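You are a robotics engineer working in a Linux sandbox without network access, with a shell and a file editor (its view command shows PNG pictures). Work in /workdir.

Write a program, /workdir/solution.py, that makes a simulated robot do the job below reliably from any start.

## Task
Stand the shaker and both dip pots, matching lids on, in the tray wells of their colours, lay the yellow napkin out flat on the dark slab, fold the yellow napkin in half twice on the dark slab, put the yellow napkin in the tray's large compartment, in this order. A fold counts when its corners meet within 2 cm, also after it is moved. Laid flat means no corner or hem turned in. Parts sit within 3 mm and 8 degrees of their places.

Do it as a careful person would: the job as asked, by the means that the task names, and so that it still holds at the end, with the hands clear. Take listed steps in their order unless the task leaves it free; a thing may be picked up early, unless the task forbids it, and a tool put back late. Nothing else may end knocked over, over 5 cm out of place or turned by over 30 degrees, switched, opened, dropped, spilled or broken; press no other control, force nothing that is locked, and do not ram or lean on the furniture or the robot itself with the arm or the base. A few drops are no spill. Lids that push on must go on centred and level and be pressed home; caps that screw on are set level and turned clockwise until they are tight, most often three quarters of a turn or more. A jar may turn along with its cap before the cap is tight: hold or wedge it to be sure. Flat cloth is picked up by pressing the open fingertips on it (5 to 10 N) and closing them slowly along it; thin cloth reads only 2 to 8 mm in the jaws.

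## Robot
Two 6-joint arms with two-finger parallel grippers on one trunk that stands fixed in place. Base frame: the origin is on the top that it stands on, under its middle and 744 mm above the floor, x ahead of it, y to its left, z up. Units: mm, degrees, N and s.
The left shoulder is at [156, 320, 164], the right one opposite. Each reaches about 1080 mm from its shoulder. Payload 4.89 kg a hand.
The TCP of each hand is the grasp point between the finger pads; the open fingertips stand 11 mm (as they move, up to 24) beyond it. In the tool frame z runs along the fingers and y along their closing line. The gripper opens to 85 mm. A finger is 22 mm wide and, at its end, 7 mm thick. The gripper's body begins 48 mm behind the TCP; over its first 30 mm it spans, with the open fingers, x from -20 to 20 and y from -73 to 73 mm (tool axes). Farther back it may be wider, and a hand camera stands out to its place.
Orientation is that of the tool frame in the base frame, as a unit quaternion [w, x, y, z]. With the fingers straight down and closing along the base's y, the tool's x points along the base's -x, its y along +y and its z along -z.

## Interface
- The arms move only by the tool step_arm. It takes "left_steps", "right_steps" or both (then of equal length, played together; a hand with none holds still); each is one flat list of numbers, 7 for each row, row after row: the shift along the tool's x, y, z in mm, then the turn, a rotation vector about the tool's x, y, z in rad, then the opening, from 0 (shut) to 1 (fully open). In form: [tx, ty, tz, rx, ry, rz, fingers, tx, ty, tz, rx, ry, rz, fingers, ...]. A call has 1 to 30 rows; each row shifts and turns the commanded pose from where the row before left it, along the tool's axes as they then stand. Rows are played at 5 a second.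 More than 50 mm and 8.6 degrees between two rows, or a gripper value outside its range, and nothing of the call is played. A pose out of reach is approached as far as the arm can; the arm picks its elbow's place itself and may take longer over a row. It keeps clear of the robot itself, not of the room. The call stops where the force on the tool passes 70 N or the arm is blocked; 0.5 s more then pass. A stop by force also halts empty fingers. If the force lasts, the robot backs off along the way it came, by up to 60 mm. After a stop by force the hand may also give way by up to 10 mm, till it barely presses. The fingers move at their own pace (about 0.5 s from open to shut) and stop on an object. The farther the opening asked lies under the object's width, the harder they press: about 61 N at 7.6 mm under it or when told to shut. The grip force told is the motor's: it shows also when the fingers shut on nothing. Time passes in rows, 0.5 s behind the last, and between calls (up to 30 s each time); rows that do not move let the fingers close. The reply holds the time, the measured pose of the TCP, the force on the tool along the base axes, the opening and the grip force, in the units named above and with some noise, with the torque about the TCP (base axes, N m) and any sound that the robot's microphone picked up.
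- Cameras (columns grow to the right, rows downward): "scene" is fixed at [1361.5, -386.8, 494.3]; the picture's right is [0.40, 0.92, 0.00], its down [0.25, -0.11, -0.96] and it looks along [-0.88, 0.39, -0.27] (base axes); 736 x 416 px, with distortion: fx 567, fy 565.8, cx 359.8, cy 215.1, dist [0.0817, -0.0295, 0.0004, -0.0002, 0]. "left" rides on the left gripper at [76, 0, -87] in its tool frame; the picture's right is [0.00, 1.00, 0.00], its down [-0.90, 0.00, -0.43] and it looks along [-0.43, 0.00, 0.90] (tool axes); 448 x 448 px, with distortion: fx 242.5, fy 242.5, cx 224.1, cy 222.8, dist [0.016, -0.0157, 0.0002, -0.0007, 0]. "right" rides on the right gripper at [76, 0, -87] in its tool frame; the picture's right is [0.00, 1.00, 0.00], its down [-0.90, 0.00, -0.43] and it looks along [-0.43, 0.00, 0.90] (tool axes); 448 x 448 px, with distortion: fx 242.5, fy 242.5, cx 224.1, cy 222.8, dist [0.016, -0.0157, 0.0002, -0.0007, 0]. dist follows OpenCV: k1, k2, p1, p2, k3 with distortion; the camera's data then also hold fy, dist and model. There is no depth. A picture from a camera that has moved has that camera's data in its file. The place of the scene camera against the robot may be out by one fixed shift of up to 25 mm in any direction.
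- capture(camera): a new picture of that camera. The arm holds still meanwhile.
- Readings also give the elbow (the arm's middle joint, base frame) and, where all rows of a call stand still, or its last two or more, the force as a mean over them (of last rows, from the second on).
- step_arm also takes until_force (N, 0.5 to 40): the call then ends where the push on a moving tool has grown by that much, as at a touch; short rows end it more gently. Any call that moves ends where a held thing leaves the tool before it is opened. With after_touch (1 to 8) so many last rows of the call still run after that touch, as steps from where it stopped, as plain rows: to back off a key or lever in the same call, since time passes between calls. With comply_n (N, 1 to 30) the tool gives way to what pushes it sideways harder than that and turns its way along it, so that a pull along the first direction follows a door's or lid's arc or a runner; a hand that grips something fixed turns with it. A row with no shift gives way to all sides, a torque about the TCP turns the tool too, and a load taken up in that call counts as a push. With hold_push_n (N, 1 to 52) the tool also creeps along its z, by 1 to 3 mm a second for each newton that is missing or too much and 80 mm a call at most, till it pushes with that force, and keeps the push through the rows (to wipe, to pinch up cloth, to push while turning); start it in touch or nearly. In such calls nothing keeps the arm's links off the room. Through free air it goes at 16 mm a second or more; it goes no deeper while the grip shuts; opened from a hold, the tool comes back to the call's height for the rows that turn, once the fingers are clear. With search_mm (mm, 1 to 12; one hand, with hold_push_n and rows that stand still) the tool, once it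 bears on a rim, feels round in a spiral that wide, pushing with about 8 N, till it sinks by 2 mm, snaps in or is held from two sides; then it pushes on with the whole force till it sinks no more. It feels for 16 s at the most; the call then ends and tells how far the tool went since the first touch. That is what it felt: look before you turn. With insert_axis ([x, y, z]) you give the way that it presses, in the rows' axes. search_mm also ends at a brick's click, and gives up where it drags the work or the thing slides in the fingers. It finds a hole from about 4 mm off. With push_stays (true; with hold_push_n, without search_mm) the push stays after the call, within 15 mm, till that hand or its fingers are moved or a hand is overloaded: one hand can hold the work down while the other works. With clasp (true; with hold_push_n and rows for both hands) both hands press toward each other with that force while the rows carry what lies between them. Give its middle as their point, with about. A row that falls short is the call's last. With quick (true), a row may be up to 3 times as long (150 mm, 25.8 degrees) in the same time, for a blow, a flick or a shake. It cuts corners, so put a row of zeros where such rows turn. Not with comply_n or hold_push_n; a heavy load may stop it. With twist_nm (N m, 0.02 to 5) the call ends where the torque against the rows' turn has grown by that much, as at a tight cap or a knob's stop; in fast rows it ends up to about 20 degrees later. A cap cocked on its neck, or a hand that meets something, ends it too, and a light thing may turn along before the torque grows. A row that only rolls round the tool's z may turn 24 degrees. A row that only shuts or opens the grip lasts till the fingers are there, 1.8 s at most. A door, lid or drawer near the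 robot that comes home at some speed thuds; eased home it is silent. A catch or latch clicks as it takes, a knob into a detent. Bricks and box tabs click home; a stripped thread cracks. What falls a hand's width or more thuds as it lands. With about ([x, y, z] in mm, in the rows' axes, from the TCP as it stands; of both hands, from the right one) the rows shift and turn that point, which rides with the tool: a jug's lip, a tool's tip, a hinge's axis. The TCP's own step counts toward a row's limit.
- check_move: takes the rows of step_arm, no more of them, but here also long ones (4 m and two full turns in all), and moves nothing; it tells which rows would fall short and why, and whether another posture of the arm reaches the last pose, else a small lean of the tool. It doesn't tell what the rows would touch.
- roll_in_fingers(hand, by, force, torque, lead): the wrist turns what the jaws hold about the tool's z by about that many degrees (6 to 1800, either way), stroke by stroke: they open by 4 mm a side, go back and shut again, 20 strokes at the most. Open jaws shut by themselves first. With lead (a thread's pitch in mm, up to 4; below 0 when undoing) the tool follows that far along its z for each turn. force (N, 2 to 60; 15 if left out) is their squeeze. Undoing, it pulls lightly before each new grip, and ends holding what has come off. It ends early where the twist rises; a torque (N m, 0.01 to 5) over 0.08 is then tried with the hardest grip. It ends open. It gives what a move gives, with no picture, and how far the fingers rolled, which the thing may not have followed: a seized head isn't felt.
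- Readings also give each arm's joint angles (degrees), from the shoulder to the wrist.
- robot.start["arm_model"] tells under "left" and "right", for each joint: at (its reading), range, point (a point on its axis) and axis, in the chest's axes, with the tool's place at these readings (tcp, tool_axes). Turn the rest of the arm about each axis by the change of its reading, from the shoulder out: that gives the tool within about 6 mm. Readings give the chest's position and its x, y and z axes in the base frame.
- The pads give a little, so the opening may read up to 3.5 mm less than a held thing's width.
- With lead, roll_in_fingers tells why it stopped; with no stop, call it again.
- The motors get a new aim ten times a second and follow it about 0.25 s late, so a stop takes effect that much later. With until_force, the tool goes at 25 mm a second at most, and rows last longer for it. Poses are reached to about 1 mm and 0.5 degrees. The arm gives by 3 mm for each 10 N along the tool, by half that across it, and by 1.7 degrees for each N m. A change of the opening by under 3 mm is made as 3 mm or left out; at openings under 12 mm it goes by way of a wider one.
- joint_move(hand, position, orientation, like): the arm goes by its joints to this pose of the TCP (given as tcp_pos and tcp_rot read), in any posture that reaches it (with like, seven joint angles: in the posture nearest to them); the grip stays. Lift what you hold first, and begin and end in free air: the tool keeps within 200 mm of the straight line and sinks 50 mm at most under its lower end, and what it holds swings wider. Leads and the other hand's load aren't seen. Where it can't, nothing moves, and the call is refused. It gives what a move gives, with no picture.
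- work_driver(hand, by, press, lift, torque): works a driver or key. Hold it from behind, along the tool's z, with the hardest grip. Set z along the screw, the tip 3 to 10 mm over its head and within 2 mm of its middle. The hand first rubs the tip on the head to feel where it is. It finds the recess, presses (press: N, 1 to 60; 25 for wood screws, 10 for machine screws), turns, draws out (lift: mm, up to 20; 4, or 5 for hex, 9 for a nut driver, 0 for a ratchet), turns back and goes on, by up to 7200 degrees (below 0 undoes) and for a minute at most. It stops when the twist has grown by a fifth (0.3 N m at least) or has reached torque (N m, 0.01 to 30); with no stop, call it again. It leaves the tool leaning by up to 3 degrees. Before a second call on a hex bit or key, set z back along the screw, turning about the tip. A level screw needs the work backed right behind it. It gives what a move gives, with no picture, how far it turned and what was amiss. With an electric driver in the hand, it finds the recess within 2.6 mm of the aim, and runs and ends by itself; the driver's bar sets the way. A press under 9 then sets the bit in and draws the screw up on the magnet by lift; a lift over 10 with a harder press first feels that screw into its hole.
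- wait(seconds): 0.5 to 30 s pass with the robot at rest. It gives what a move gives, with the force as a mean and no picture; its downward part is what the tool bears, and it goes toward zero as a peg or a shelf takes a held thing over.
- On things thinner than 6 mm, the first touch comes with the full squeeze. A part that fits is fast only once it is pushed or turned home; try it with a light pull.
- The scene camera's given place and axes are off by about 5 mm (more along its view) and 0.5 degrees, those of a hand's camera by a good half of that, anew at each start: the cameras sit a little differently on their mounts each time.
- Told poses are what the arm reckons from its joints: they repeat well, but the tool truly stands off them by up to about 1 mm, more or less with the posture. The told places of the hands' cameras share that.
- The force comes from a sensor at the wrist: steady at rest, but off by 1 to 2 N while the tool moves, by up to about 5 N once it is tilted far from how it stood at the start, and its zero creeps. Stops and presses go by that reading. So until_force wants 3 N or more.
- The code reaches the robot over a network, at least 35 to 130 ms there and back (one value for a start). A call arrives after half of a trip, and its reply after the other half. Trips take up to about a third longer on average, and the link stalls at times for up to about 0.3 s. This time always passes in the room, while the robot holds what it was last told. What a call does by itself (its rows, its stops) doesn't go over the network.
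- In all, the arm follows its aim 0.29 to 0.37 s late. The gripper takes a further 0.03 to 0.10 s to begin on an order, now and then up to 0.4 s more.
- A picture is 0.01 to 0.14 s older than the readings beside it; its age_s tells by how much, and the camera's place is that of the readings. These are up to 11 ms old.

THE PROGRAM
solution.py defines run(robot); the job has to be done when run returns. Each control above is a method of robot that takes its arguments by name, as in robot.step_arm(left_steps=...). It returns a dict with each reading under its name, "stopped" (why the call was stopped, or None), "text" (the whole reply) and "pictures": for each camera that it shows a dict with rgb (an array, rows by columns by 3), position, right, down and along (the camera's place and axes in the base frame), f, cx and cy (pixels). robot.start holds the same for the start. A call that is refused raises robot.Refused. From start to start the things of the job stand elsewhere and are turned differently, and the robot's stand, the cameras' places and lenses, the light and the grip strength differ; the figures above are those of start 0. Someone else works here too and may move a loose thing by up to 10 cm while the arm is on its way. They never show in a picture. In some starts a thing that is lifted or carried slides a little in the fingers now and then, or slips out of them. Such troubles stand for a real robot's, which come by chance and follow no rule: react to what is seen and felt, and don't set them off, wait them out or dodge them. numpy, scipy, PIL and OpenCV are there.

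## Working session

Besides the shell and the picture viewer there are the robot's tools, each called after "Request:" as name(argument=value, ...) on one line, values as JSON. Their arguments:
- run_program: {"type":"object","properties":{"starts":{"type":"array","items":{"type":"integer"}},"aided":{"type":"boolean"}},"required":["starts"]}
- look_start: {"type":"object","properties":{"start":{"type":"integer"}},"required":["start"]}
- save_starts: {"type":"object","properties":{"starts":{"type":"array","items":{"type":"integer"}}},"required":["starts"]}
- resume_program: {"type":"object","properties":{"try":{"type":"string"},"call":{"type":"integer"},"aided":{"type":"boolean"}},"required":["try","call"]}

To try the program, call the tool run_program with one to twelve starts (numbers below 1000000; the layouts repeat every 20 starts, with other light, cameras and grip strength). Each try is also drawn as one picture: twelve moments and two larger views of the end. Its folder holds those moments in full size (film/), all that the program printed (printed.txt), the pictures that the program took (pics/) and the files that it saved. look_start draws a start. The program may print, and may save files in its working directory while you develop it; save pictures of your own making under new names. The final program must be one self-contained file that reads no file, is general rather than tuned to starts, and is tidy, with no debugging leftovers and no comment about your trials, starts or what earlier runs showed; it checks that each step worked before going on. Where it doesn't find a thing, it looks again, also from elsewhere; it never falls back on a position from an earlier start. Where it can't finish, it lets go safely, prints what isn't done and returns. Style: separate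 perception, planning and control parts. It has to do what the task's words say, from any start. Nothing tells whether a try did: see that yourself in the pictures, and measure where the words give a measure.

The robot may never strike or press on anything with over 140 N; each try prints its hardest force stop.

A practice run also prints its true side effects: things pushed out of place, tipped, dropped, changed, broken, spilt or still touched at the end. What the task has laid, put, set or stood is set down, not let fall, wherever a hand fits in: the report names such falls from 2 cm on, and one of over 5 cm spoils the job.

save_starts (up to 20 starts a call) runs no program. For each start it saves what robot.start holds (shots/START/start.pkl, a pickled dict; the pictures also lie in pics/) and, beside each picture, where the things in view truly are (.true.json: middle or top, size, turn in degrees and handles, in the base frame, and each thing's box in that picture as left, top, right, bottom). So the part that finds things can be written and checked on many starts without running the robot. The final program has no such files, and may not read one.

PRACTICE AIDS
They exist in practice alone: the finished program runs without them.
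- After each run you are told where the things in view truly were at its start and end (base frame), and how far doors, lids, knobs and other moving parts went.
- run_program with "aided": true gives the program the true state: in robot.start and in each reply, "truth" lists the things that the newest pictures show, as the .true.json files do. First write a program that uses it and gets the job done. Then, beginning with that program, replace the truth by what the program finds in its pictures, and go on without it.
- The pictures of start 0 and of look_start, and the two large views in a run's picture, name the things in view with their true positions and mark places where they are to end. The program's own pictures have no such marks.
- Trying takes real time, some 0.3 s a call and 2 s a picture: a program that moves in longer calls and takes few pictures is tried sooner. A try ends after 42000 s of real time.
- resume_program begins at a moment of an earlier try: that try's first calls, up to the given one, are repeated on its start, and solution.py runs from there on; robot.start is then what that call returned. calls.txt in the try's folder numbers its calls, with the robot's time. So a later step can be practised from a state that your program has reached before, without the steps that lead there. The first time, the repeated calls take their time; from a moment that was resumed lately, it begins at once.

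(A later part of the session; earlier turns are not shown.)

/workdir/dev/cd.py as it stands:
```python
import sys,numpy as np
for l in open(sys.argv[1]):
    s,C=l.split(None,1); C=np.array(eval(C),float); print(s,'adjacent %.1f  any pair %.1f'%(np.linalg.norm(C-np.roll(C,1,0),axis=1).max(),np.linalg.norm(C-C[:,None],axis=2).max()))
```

Request:
run_program(starts=[18010,18011,18012,18013,18014,18015,18016,18017,18018,18019,18020,18021])

```text
start 18010: the program ran to its end; ended at 803 s after 350 calls; force stops 0; side effects: none; picture: runs/059_start18010/film.png
truly, at the start (base frame, mm): bamboo tasting tray middle [306.0, 363.0, 6.0], turned -110.0 degrees; salsa pot middle [396.0, -259.0, 17.0], turned 119.0 degrees; salsa pot lid middle [184.0, -294.0, 10.0], turned 80.0 degrees; guacamole pot middle [274.0, -501.0, 17.0], turned -17.0 degrees; guacamole pot lid middle [94.0, -301.0, 10.0], turned 21.0 degrees; pepper shaker middle [197.0, -217.0, 25.0], turned -144.0 degrees; yellow napkin middle [241.0, 12.0, 2.0], its own corners [[254.0, 113.0, -2.0], [391.0, 150.0, -3.0], [313.0, 59.0, 0.0], [179.0, -157.0, -2.0]], 43% lying open; dark slab top [268.0, 3.0, -3.0], turned -99.0 degrees; tray's large compartment top [266.0, 377.0, 3.0], turned -110.0 degrees
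truly, at the end (base frame, mm): bamboo tasting tray middle [306.0, 362.0, 6.0], turned -110.0 degrees; salsa pot middle [435.0, 392.0, 23.0], turned 90.0 degrees; salsa pot lid middle [434.0, 393.0, 49.0], turned -149.0 degrees; guacamole pot middle [384.0, 254.0, 23.0], turned -76.0 degrees; guacamole pot lid middle [384.0, 253.0, 49.0], turned -140.0 degrees; pepper shaker middle [409.0, 323.0, 31.0], turned -174.0 degrees; yellow napkin middle [264.0, 386.0, 7.0], its own corners [[174.0, 333.0, 5.0], [172.0, 328.0, 3.0], [171.0, 331.0, 10.0], [166.0, 333.0, 6.0]], 26% lying open; dark slab top [268.0, 3.0, -3.0], turned -99.0 degrees; tray's large compartment top [266.0, 377.0, 3.0], turned -110.0 degrees
Done.

start 18011: the program ran to its end; ended at 1028 s after 492 calls; force stops 0; side effects: none; picture: runs/059_start18011/film.png
truly, at the start (base frame, mm): bamboo tasting tray middle [334.0, 465.0, 5.0], turned 174.0 degrees; salsa pot middle [438.0, -195.0, 16.0], turned 172.0 degrees; salsa pot lid middle [189.0, -321.0, 9.0], turned 140.0 degrees; guacamole pot middle [287.0, -283.0, 16.0], turned 73.0 degrees; guacamole pot lid middle [249.0, -433.0, 9.0], turned 157.0 degrees; pepper shaker middle [76.0, -198.0, 25.0], turned 138.0 degrees; yellow napkin middle [251.0, 64.0, 1.0], its own corners [[278.0, 162.0, -3.0], [419.0, 180.0, -4.0], [329.0, 101.0, -2.0], [168.0, -95.0, -3.0]], 43% lying open; dark slab top [282.0, 66.0, -5.0], turned -95.0 degrees; tray's large compartment top [339.0, 507.0, 1.0], turned 174.0 degrees
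truly, at the end (base frame, mm): bamboo tasting tray middle [335.0, 465.0, 5.0], turned 174.0 degrees; salsa pot middle [396.0, 344.0, 22.0], turned 113.0 degrees; salsa pot lid middle [395.0, 343.0, 48.0], turned 88.0 degrees; guacamole pot middle [248.0, 361.0, 22.0], turned 73.0 degrees; guacamole pot lid middle [247.0, 361.0, 48.0], turned 101.0 degrees; pepper shaker middle [322.0, 352.0, 30.0], turned 73.0 degrees; yellow napkin middle [344.0, 509.0, 5.0], its own corners [[407.0, 418.0, 7.0], [410.0, 426.0, 5.0], [411.0, 429.0, 2.0], [404.0, 422.0, 8.0]], 26% lying open; dark slab top [282.0, 66.0, -5.0], turned -95.0 degrees; tray's large compartment top [339.0, 508.0, 1.0], turned 174.0 degrees
Trouble: the fingers didn't get round the grey shaker.
Done.

start 18012: the program ran to its end; ended at 803 s after 347 calls; force stops 0; side effects: none; picture: runs/059_start18012/film.png
truly, at the start (base frame, mm): bamboo tasting tray middle [336.0, 546.0, 2.0], turned -148.0 degrees; salsa pot middle [465.0, -173.0, 13.0], turned 68.0 degrees; salsa pot lid middle [124.0, -119.0, 6.0], turned 42.0 degrees; guacamole pot middle [268.0, -163.0, 13.0], turned -88.0 degrees; guacamole pot lid middle [370.0, -119.0, 6.0], turned 81.0 degrees; pepper shaker middle [114.0, -239.0, 22.0], turned 132.0 degrees; yellow napkin middle [297.0, 162.0, -2.0], its own corners [[301.0, 264.0, -6.0], [434.0, 312.0, -7.0], [365.0, 216.0, -5.0], [252.0, -12.0, -6.0]], 44% lying open; dark slab top [312.0, 144.0, -8.0], turned -92.0 degrees; tray's large compartment top [312.0, 583.0, -2.0], turned -148.0 degrees
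truly, at the end (base frame, mm): bamboo tasting tray middle [336.0, 546.0, 2.0], turned -148.0 degrees; salsa pot middle [462.0, 490.0, 19.0], turned 38.0 degrees; salsa pot lid middle [463.0, 490.0, 46.0], turned 53.0 degrees; guacamole pot middle [334.0, 408.0, 19.0], turned -158.0 degrees; guacamole pot lid middle [334.0, 408.0, 46.0], turned 71.0 degrees; pepper shaker middle [396.0, 450.0, 28.0], turned 112.0 degrees; yellow napkin middle [321.0, 586.0, 1.0], its own corners [[349.0, 689.0, -1.0], [348.0, 691.0, 3.0], [340.0, 695.0, 2.0], [342.0, 690.0, 4.0]], 27% lying open; dark slab top [312.0, 144.0, -8.0], turned -92.0 degrees; tray's large compartment top [312.0, 583.0, -2.0], turned -148.0 degrees
Done.

start 18013: the program ran to its end; ended at 834 s after 375 calls; force stops 0; side effects: none; picture: runs/059_start18013/film.png
truly, at the start (base frame, mm): bamboo tasting tray middle [364.0, 396.0, 8.0], turned -101.0 degrees; salsa pot middle [449.0, -210.0, 19.0], turned -144.0 degrees; salsa pot lid middle [438.0, -312.0, 12.0], turned 104.0 degrees; guacamole pot middle [206.0, -325.0, 19.0], turned 92.0 degrees; guacamole pot lid middle [337.0, -356.0, 12.0], turned 180.0 degrees; pepper shaker middle [298.0, -212.0, 28.0], turned -28.0 degrees; yellow napkin middle [279.0, 48.0, 4.0], its own corners [[284.0, 149.0, 0.0], [417.0, 197.0, -1.0], [347.0, 100.0, 1.0], [229.0, -126.0, 0.0]], 43% lying open; tray's large compartment top [321.0, 404.0, 4.0], turned -101.0 degrees
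truly, at the end (base frame, mm): bamboo tasting tray middle [366.0, 397.0, 8.0], turned -101.0 degrees; salsa pot middle [493.0, 449.0, 25.0], turned -14.0 degrees; salsa pot lid middle [493.0, 448.0, 52.0], turned -116.0 degrees; guacamole pot middle [464.0, 301.0, 25.0], turned -38.0 degrees; guacamole pot lid middle [464.0, 301.0, 52.0], turned -40.0 degrees; pepper shaker middle [480.0, 376.0, 34.0], turned 70.0 degrees; yellow napkin middle [315.0, 396.0, 7.0], its own corners [[379.0, 305.0, 7.0], [374.0, 309.0, 17.0], [368.0, 308.0, 5.0], [370.0, 307.0, 6.0]], 26% lying open; dark slab top [303.0, 20.0, -1.0], turned -93.0 degrees; tray's large compartment top [323.0, 405.0, 4.0], turned -101.0 degrees
Done.

start 18014: the program ran to its end; ended at 893 s after 401 calls; force stops 0; side effects: none; picture: runs/059_start18014/film.png
truly, at the start (base frame, mm): bamboo tasting tray middle [341.0, 461.0, 9.0], turned -35.0 degrees; salsa pot middle [297.0, -421.0, 19.0], turned -149.0 degrees; salsa pot lid middle [479.0, -225.0, 12.0], turned 147.0 degrees; guacamole pot middle [411.0, -441.0, 19.0], turned 160.0 degrees; guacamole pot lid middle [418.0, -335.0, 12.0], turned -110.0 degrees; pepper shaker middle [95.0, -279.0, 27.0], turned -41.0 degrees; yellow napkin middle [295.0, 32.0, 5.0], its own corners [[286.0, 133.0, 1.0], [412.0, 199.0, 0.0], [356.0, 94.0, 2.0], [270.0, -146.0, 1.0]], 44% lying open; dark slab top [331.0, 31.0, -1.0], turned -96.0 degrees; tray's large compartment top [316.0, 428.0, 5.0], turned -35.0 degrees
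truly, at the end (base frame, mm): bamboo tasting tray middle [341.0, 463.0, 9.0], turned -35.0 degrees; salsa pot middle [347.0, 594.0, 25.0], turned 140.0 degrees; salsa pot lid middle [346.0, 593.0, 50.0], turned 42.0 degrees; guacamole pot middle [463.0, 509.0, 25.0], turned 79.0 degrees; guacamole pot lid middle [463.0, 510.0, 50.0], turned 148.0 degrees; pepper shaker middle [404.0, 551.0, 33.0], turned 159.0 degrees; yellow napkin middle [321.0, 435.0, 9.0], its own corners [[298.0, 536.0, 6.0], [300.0, 537.0, 12.0], [294.0, 533.0, 11.0], [307.0, 535.0, 16.0]], 25% lying open; dark slab top [331.0, 31.0, -1.0], turned -96.0 degrees; tray's large compartment top [317.0, 429.0, 5.0], turned -35.0 degrees
Done.

start 18015: the program ran to its end; ended at 933 s after 401 calls; force stops 0; side effects: none; picture: runs/059_start18015/film.png
truly, at the start (base frame, mm): bamboo tasting tray middle [295.0, 412.0, 1.0], turned -156.0 degrees; salsa pot middle [394.0, -447.0, 12.0], turned 70.0 degrees; salsa pot lid middle [495.0, -461.0, 4.0], turned 96.0 degrees; guacamole pot middle [476.0, -316.0, 12.0], turned -3.0 degrees; guacamole pot lid middle [375.0, -297.0, 4.0], turned 92.0 degrees; pepper shaker middle [245.0, -348.0, 21.0], turned 85.0 degrees; yellow napkin middle [327.0, -14.0, -4.0], its own corners [[315.0, 87.0, -9.0], [439.0, 156.0, -9.0], [386.0, 49.0, -7.0], [308.0, -193.0, -8.0]], 44% lying open; dark slab top [302.0, -7.0, -10.0], turned -84.0 degrees; tray's large compartment top [277.0, 454.0, -4.0], turned -156.0 degrees
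truly, at the end (base frame, mm): bamboo tasting tray middle [296.0, 412.0, 1.0], turned -156.0 degrees; salsa pot middle [418.0, 334.0, 18.0], turned -21.0 degrees; salsa pot lid middle [418.0, 333.0, 46.0], turned 106.0 degrees; guacamole pot middle [272.0, 269.0, 18.0], turned 96.0 degrees; guacamole pot lid middle [272.0, 268.0, 46.0], turned -159.0 degrees; pepper shaker middle [344.0, 301.0, 27.0], turned -5.0 degrees; yellow napkin middle [291.0, 451.0, 1.0], its own corners [[316.0, 550.0, -3.0], [309.0, 554.0, 3.0], [309.0, 556.0, 8.0], [310.0, 552.0, 8.0]], 26% lying open; dark slab top [302.0, -7.0, -10.0], turned -84.0 degrees; tray's large compartment top [277.0, 454.0, -4.0], turned -156.0 degrees
Trouble: the fingers didn't get round the green lid.
Done.

start 18016: the program ran to its end; ended at 900 s after 404 calls; force stops 0; side effects: none; picture: runs/059_start18016/film.png
truly, at the start (base frame, mm): bamboo tasting tray middle [216.0, 193.0, 7.0], turned -89.0 degrees; salsa pot middle [224.0, -494.0, 19.0], turned 10.0 degrees; salsa pot lid middle [-4.0, -259.0, 11.0], turned 55.0 degrees; guacamole pot middle [274.0, -637.0, 19.0], turned -171.0 degrees; guacamole pot lid middle [379.0, -445.0, 11.0], turned -37.0 degrees; pepper shaker middle [208.0, -389.0, 28.0], turned -48.0 degrees; yellow napkin middle [255.0, -134.0, 2.0], its own corners [[266.0, -33.0, -2.0], [401.0, 8.0, -3.0], [326.0, -85.0, -1.0], [198.0, -305.0, -2.0]], 43% lying open; dark slab top [261.0, -138.0, -3.0], turned -93.0 degrees; tray's large compartment top [169.0, 193.0, 3.0], turned -89.0 degrees; wooden rolling pin middle [-54.0, -961.0, 177.0], turned -85.0 degrees
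truly, at the end (base frame, mm): bamboo tasting tray middle [215.0, 194.0, 7.0], turned -89.0 degrees; salsa pot middle [338.0, 276.0, 25.0], turned -70.0 degrees; salsa pot lid middle [338.0, 275.0, 54.0], turned -175.0 degrees; guacamole pot middle [339.0, 115.0, 25.0], turned -170.0 degrees; guacamole pot lid middle [339.0, 114.0, 54.0], turned -18.0 degrees; pepper shaker middle [338.0, 196.0, 34.0], turned -108.0 degrees; yellow napkin middle [169.0, 197.0, 5.0], its own corners [[260.0, 261.0, 5.0], [256.0, 265.0, 4.0], [251.0, 262.0, 3.0], [256.0, 257.0, 6.0]], 26% lying open; dark slab top [261.0, -138.0, -3.0], turned -93.0 degrees; tray's large compartment top [169.0, 193.0, 3.0], turned -89.0 degrees
Done.

start 18017: the program ran to its end; ended at 837 s after 376 calls; force stops 0; side effects: none; picture: runs/059_start18017/film.png
truly, at the start (base frame, mm): bamboo tasting tray middle [309.0, 521.0, 10.0], turned -163.0 degrees; salsa pot middle [453.0, -133.0, 22.0], turned 13.0 degrees; salsa pot lid middle [322.0, -253.0, 14.0], turned -34.0 degrees; guacamole pot middle [422.0, -266.0, 22.0], turned 103.0 degrees; guacamole pot lid middle [316.0, -126.0, 14.0], turned -119.0 degrees; pepper shaker middle [215.0, -125.0, 32.0], turned 0.0 degrees; yellow napkin middle [300.0, 144.0, 5.0], its own corners [[304.0, 246.0, 1.0], [436.0, 295.0, 0.0], [368.0, 197.0, 2.0], [252.0, -30.0, 1.0]], 43% lying open; dark slab top [324.0, 117.0, 0.0], turned -93.0 degrees; tray's large compartment top [295.0, 567.0, 6.0], turned -163.0 degrees
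truly, at the end (base frame, mm): bamboo tasting tray middle [309.0, 521.0, 10.0], turned -163.0 degrees; salsa pot middle [424.0, 427.0, 29.0], turned 16.0 degrees; salsa pot lid middle [424.0, 427.0, 58.0], turned -44.0 degrees; guacamole pot middle [267.0, 377.0, 29.0], turned 0.0 degrees; guacamole pot lid middle [268.0, 377.0, 58.0], turned -49.0 degrees; pepper shaker middle [345.0, 403.0, 38.0], turned -90.0 degrees; yellow napkin middle [300.0, 568.0, 10.0], its own corners [[348.0, 664.0, 7.0], [343.0, 668.0, 11.0], [339.0, 670.0, 10.0], [342.0, 666.0, 14.0]], 27% lying open; dark slab top [324.0, 117.0, 0.0], turned -93.0 degrees; tray's large compartment top [295.0, 567.0, 6.0], turned -163.0 degrees
Done.

start 18018: the program ran to its end; ended at 1088 s after 478 calls; force stops 0; side effects: none; picture: runs/059_start18018/film.png
truly, at the start (base frame, mm): bamboo tasting tray middle [356.0, 391.0, 1.0], turned 94.0 degrees; salsa pot middle [229.0, -448.0, 11.0], turned 121.0 degrees; salsa pot lid middle [183.0, -323.0, 4.0], turned 97.0 degrees; guacamole pot middle [460.0, -287.0, 11.0], turned 51.0 degrees; guacamole pot lid middle [235.0, -241.0, 4.0], turned 2.0 degrees; pepper shaker middle [342.0, -363.0, 20.0], turned -177.0 degrees; yellow napkin middle [294.0, 39.0, -4.0], its own corners [[299.0, 141.0, -8.0], [431.0, 189.0, -9.0], [362.0, 92.0, -7.0], [245.0, -135.0, -8.0]], 43% lying open; dark slab top [318.0, 12.0, -9.0], turned -93.0 degrees; tray's large compartment top [400.0, 395.0, -3.0], turned 94.0 degrees
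truly, at the end (base frame, mm): bamboo tasting tray middle [355.0, 390.0, 1.0], turned 94.0 degrees; salsa pot middle [244.0, 307.0, 17.0], turned 41.0 degrees; salsa pot lid middle [244.0, 307.0, 45.0], turned 11.0 degrees; guacamole pot middle [235.0, 458.0, 17.0], turned 11.0 degrees; guacamole pot lid middle [235.0, 458.0, 45.0], turned -102.0 degrees; pepper shaker middle [240.0, 382.0, 26.0], turned -178.0 degrees; yellow napkin middle [395.0, 394.0, -1.0], its own corners [[332.0, 310.0, -2.0], [337.0, 307.0, -3.0], [329.0, 317.0, 5.0], [325.0, 307.0, -1.0]], 27% lying open; dark slab top [318.0, 12.0, -9.0], turned -93.0 degrees; tray's large compartment top [398.0, 393.0, -3.0], turned 94.0 degrees
Trouble: the fingers didn't get round the grey shaker.
Trouble: a move stopped in row 16 (left hand): the held thing left the tool; the commanded pose is now the measured one.
Done.

start 18019: the program ran to its end; ended at 2260 s after 970 calls; force stops 0; side effects: none; picture: runs/059_start18019/film.png
truly, at the start (base frame, mm): bamboo tasting tray middle [315.0, 385.0, 0.0], turned 7.0 degrees; salsa pot middle [20.0, -229.0, 10.0], turned -87.0 degrees; salsa pot lid middle [188.0, -298.0, 3.0], turned -177.0 degrees; guacamole pot middle [429.0, -447.0, 10.0], turned -31.0 degrees; guacamole pot lid middle [265.0, -375.0, 3.0], turned 15.0 degrees; pepper shaker middle [335.0, -255.0, 19.0], turned 108.0 degrees; yellow napkin middle [292.0, 9.0, -4.0], its own corners [[291.0, 112.0, -8.0], [421.0, 166.0, -9.0], [357.0, 67.0, -7.0], [250.0, -173.0, -8.0]], 43% lying open; tray's large compartment top [321.0, 343.0, -4.0], turned 7.0 degrees
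truly, at the end (base frame, mm): bamboo tasting tray middle [316.0, 384.0, 0.0], turned 7.0 degrees; salsa pot middle [230.0, 485.0, 16.0], turned 113.0 degrees; salsa pot lid middle [231.0, 484.0, 42.0], turned 63.0 degrees; guacamole pot middle [374.0, 504.0, 16.0], turned 180.0 degrees; guacamole pot lid middle [374.0, 505.0, 42.0], turned -95.0 degrees; pepper shaker middle [302.0, 494.0, 25.0], turned 28.0 degrees; yellow napkin middle [322.0, 330.0, -1.0], its own corners [[385.0, 422.0, 3.0], [379.0, 414.0, -1.0], [377.0, 414.0, -3.0], [381.0, 415.0, 3.0]], 26% lying open; dark slab top [306.0, -3.0, -10.0], turned -96.0 degrees; tray's large compartment top [321.0, 342.0, -4.0], turned 7.0 degrees
Done.

start 18020: the program ran to its end; ended at 1967 s after 775 calls; force stops 0; side effects: none; picture: runs/059_start18020/film.png
truly, at the start (base frame, mm): bamboo tasting tray middle [371.0, 497.0, 5.0], turned -59.0 degrees; salsa pot middle [-82.0, -144.0, 16.0], turned 50.0 degrees; salsa pot lid middle [80.0, -99.0, 8.0], turned -134.0 degrees; guacamole pot middle [105.0, -299.0, 16.0], turned -128.0 degrees; guacamole pot lid middle [194.0, -242.0, 8.0], turned -53.0 degrees; pepper shaker middle [-87.0, 60.0, 24.0], turned -142.0 degrees; yellow napkin middle [242.0, 128.0, 1.0], its own corners [[304.0, 209.0, -3.0], [441.0, 174.0, -4.0], [328.0, 133.0, -2.0], [105.0, 13.0, -3.0]], 43% lying open; dark slab top [222.0, 125.0, -4.0], turned -122.0 degrees; tray's large compartment top [335.0, 476.0, 1.0], turned -59.0 degrees
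truly, at the end (base frame, mm): bamboo tasting tray middle [371.0, 497.0, 5.0], turned -59.0 degrees; salsa pot middle [429.0, 617.0, 21.0], turned 19.0 degrees; salsa pot lid middle [428.0, 618.0, 47.0], turned -14.0 degrees; guacamole pot middle [503.0, 490.0, 21.0], turned 82.0 degrees; guacamole pot lid middle [502.0, 490.0, 47.0], turned -63.0 degrees; pepper shaker middle [467.0, 554.0, 30.0], turned -152.0 degrees; yellow napkin middle [332.0, 464.0, 4.0], its own corners [[317.0, 362.0, 3.0], [317.0, 360.0, 12.0], [320.0, 352.0, 2.0], [297.0, 371.0, 3.0]], 28% lying open; dark slab top [222.0, 125.0, -4.0], turned -122.0 degrees; tray's large compartment top [335.0, 476.0, 1.0], turned -59.0 degrees
Trouble: the tray isn't to be seen.
Done.

start 18021: the program ran to its end; ended at 869 s after 383 calls; force stops 0; side effects: none; picture: runs/059_start18021/film.png
truly, at the start (base frame, mm): bamboo tasting tray middle [312.0, 471.0, 7.0], turned -170.0 degrees; salsa pot middle [359.0, -258.0, 18.0], turned -30.0 degrees; salsa pot lid middle [431.0, -149.0, 10.0], turned -138.0 degrees; guacamole pot middle [449.0, -336.0, 18.0], turned 132.0 degrees; guacamole pot lid middle [229.0, -128.0, 10.0], turned 9.0 degrees; pepper shaker middle [188.0, -247.0, 27.0], turned 53.0 degrees; yellow napkin middle [213.0, 129.0, 2.0], its own corners [[220.0, 231.0, -2.0], [353.0, 276.0, -3.0], [281.0, 181.0, 0.0], [160.0, -44.0, -3.0]], 43% lying open; dark slab top [284.0, 98.0, -3.0], turned -92.0 degrees; tray's large compartment top [304.0, 514.0, 3.0], turned -170.0 degrees
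truly, at the end (base frame, mm): bamboo tasting tray middle [311.0, 471.0, 7.0], turned -170.0 degrees; salsa pot middle [406.0, 369.0, 24.0], turned -49.0 degrees; salsa pot lid middle [407.0, 368.0, 51.0], turned -27.0 degrees; guacamole pot middle [255.0, 344.0, 24.0], turned -40.0 degrees; guacamole pot lid middle [254.0, 345.0, 51.0], turned 159.0 degrees; pepper shaker middle [331.0, 357.0, 32.0], turned -156.0 degrees; yellow napkin middle [302.0, 519.0, 6.0], its own corners [[387.0, 445.0, 5.0], [371.0, 449.0, 3.0], [371.0, 450.0, 4.0], [389.0, 447.0, 3.0]], 26% lying open; dark slab top [284.0, 98.0, -3.0], turned -92.0 degrees; tray's large compartment top [304.0, 514.0, 3.0], turned -170.0 degrees
Done.
```

```bash
cd /workdir && cat dev/old/src27/*.py | cmp - solution.py; cat > dev/c059.txt <<'EOF'
18010 [[174,333,5],[172,328,3],[171,331,10],[166,333,6]]
18011 [[407,418,7],[410,426,5],[411,429,2],[404,422,8]]
18012 [[349,689,-1],[348,691,3],[340,695,2],[342,690,4]]
18013 [[379,305,7],[374,309,17],[368,308,5],[370,307,6]]
18014 [[298,536,6],[300,537,12],[294,533,11],[307,535,16]]
18015 [[316,550,-3],[309,554,3],[309,556,8],[310,552,8]]
18016 [[260,261,5],[256,265,4],[251,262,3],[256,257,6]]
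18017 [[348,664,7],[343,668,11],[339,670,10],[342,666,14]]
18018 [[332,310,-2],[337,307,-3],[329,317,5],[325,307,-1]]
18019 [[385,422,3],[379,414,-1],[377,414,-3],[381,415,3]]
18020 [[317,362,3],[317,360,12],[320,352,2],[297,371,3]]
18021 [[387,445,5],[371,449,3],[371,450,4],[389,447,3]]
EOF
python3 dev/cd.py dev/c059.txt; python3 dev/raw2.py 059 . 1 0.75 185 4; cp /tmp/m.png /tmp/m1.png; python3 dev/raw2.py 059 18020 24 0.55 210 6
```

```text
18010 adjacent 8.1  any pair 8.4
18011 adjacent 11.6  any pair 12.7
18012 adjacent 9.0  any pair 11.2
18013 adjacent 13.5  any pair 13.5
18014 adjacent 14.1  any pair 14.1
18015 adjacent 12.7  any pair 14.4
18016 adjacent 7.7  any pair 9.3
18017 adjacent 9.4  any pair 11.2
18018 adjacent 15.1  any pair 15.1
18019 adjacent 10.8  any pair 12.8
18020 adjacent 29.8  any pair 29.8
18021 adjacent 18.3  any pair 18.3
```

View /tmp/m1.png

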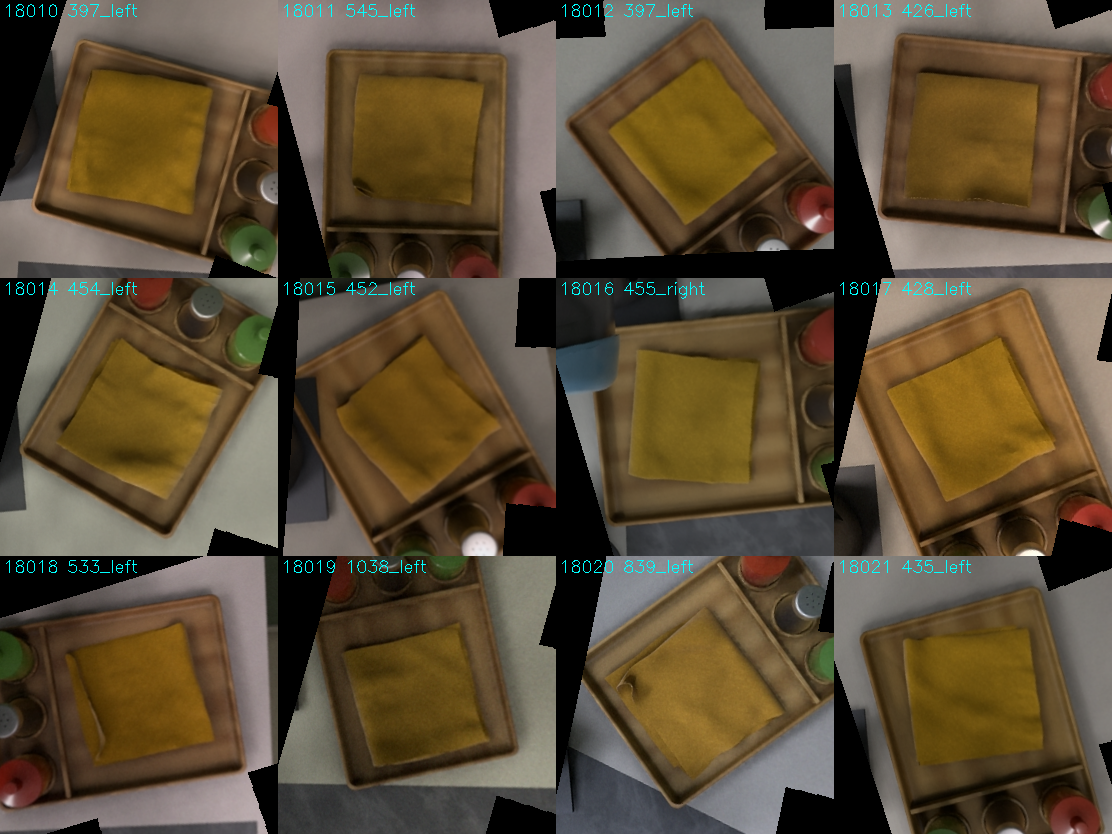

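View /tmp/m.png

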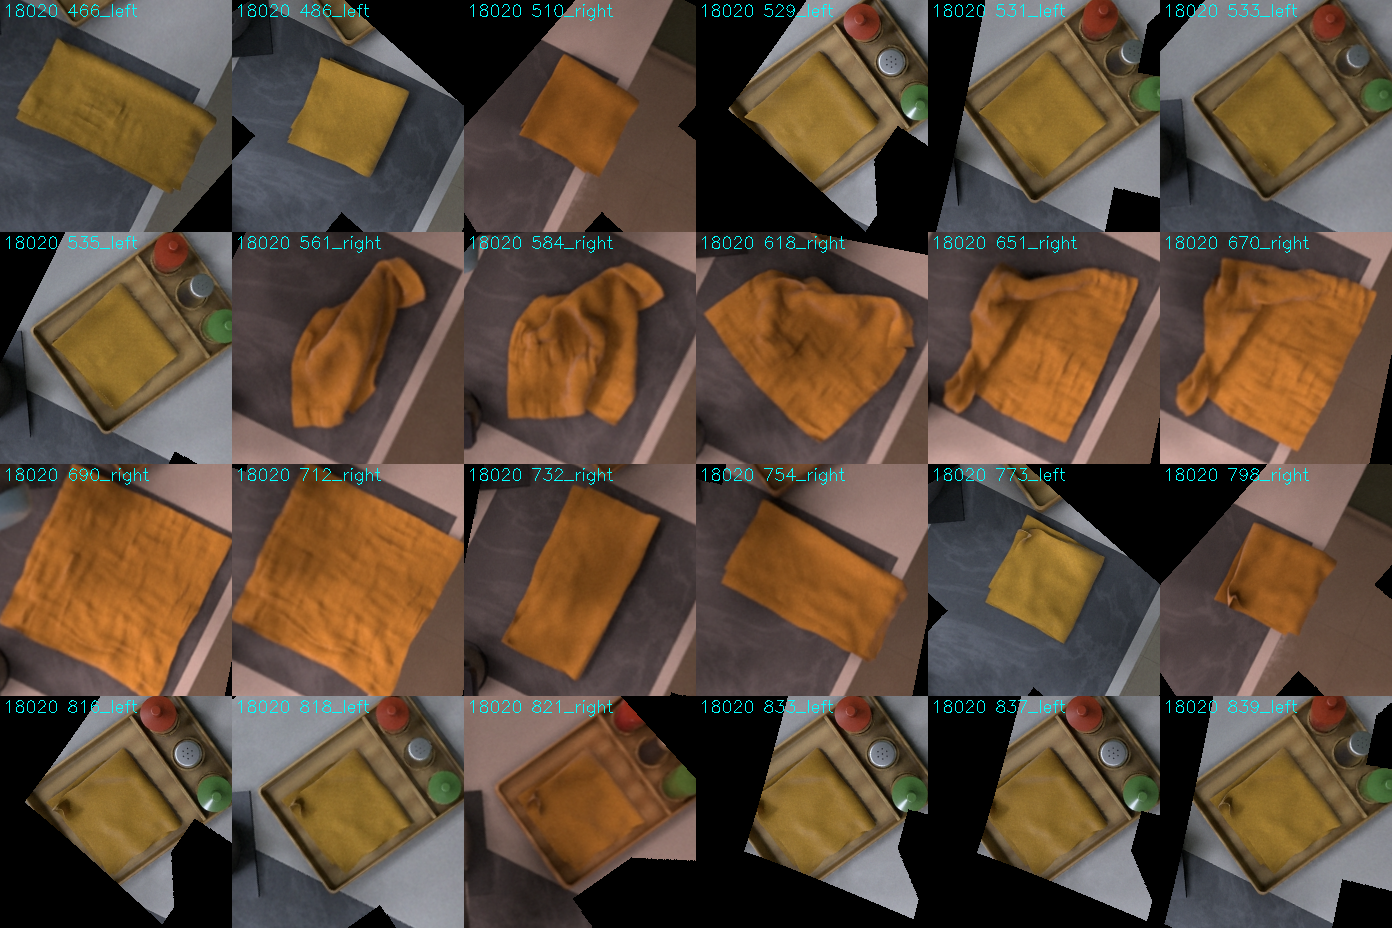

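```bash
cd /workdir && ls -la solution.py && wc -l solution.py && python3 -m py_compile solution.py && echo compiled && ls runs/059_start18020 && (for f in runs/059_start18020/*.py; do cmp $f solution.py && echo same $f; done) 2>/dev/null; grep -nE "open\(|imwrite|truth|pickle|np\.load|np\.save" solution.py | head; tail -n 15 runs/059_start18020/printed.txt; cat dev/c059.txt | head -20; python3 dev/cd.py dev/c059.txt < dev/c059.txt
```

```text
-rw-r--r-- 1 agent agent 132621 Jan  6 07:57 solution.py
2515 solution.py
compiled
calls.txt
film
film.png
pics
printed.txt
solution.py
same runs/059_start18020/solution.py
Trouble: the tray isn't to be seen.
Done.
18010 [[174,333,5],[172,328,3],[171,331,10],[166,333,6]]
18011 [[407,418,7],[410,426,5],[411,429,2],[404,422,8]]
18012 [[349,689,-1],[348,691,3],[340,695,2],[342,690,4]]
18013 [[379,305,7],[374,309,17],[368,308,5],[370,307,6]]
18014 [[298,536,6],[300,537,12],[294,533,11],[307,535,16]]
18015 [[316,550,-3],[309,554,3],[309,556,8],[310,552,8]]
18016 [[260,261,5],[256,265,4],[251,262,3],[256,257,6]]
18017 [[348,664,7],[343,668,11],[339,670,10],[342,666,14]]
18018 [[332,310,-2],[337,307,-3],[329,317,5],[325,307,-1]]
18019 [[385,422,3],[379,414,-1],[377,414,-3],[381,415,3]]
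18020 [[317,362,3],[317,360,12],[320,352,2],[297,371,3]]
18021 [[387,445,5],[371,449,3],[371,450,4],[389,447,3]]
18010 adjacent 8.1  any pair 8.4
18011 adjacent 11.6  any pair 12.7
18012 adjacent 9.0  any pair 11.2
18013 adjacent 13.5  any pair 13.5
18014 adjacent 14.1  any pair 14.1
18015 adjacent 12.7  any pair 14.4
18016 adjacent 7.7  any pair 9.3
18017 adjacent 9.4  any pair 11.2
18018 adjacent 15.1  any pair 15.1
18019 adjacent 10.8  any pair 12.8
18020 adjacent 29.8  any pair 29.8
18021 adjacent 18.3  any pair 18.3
```

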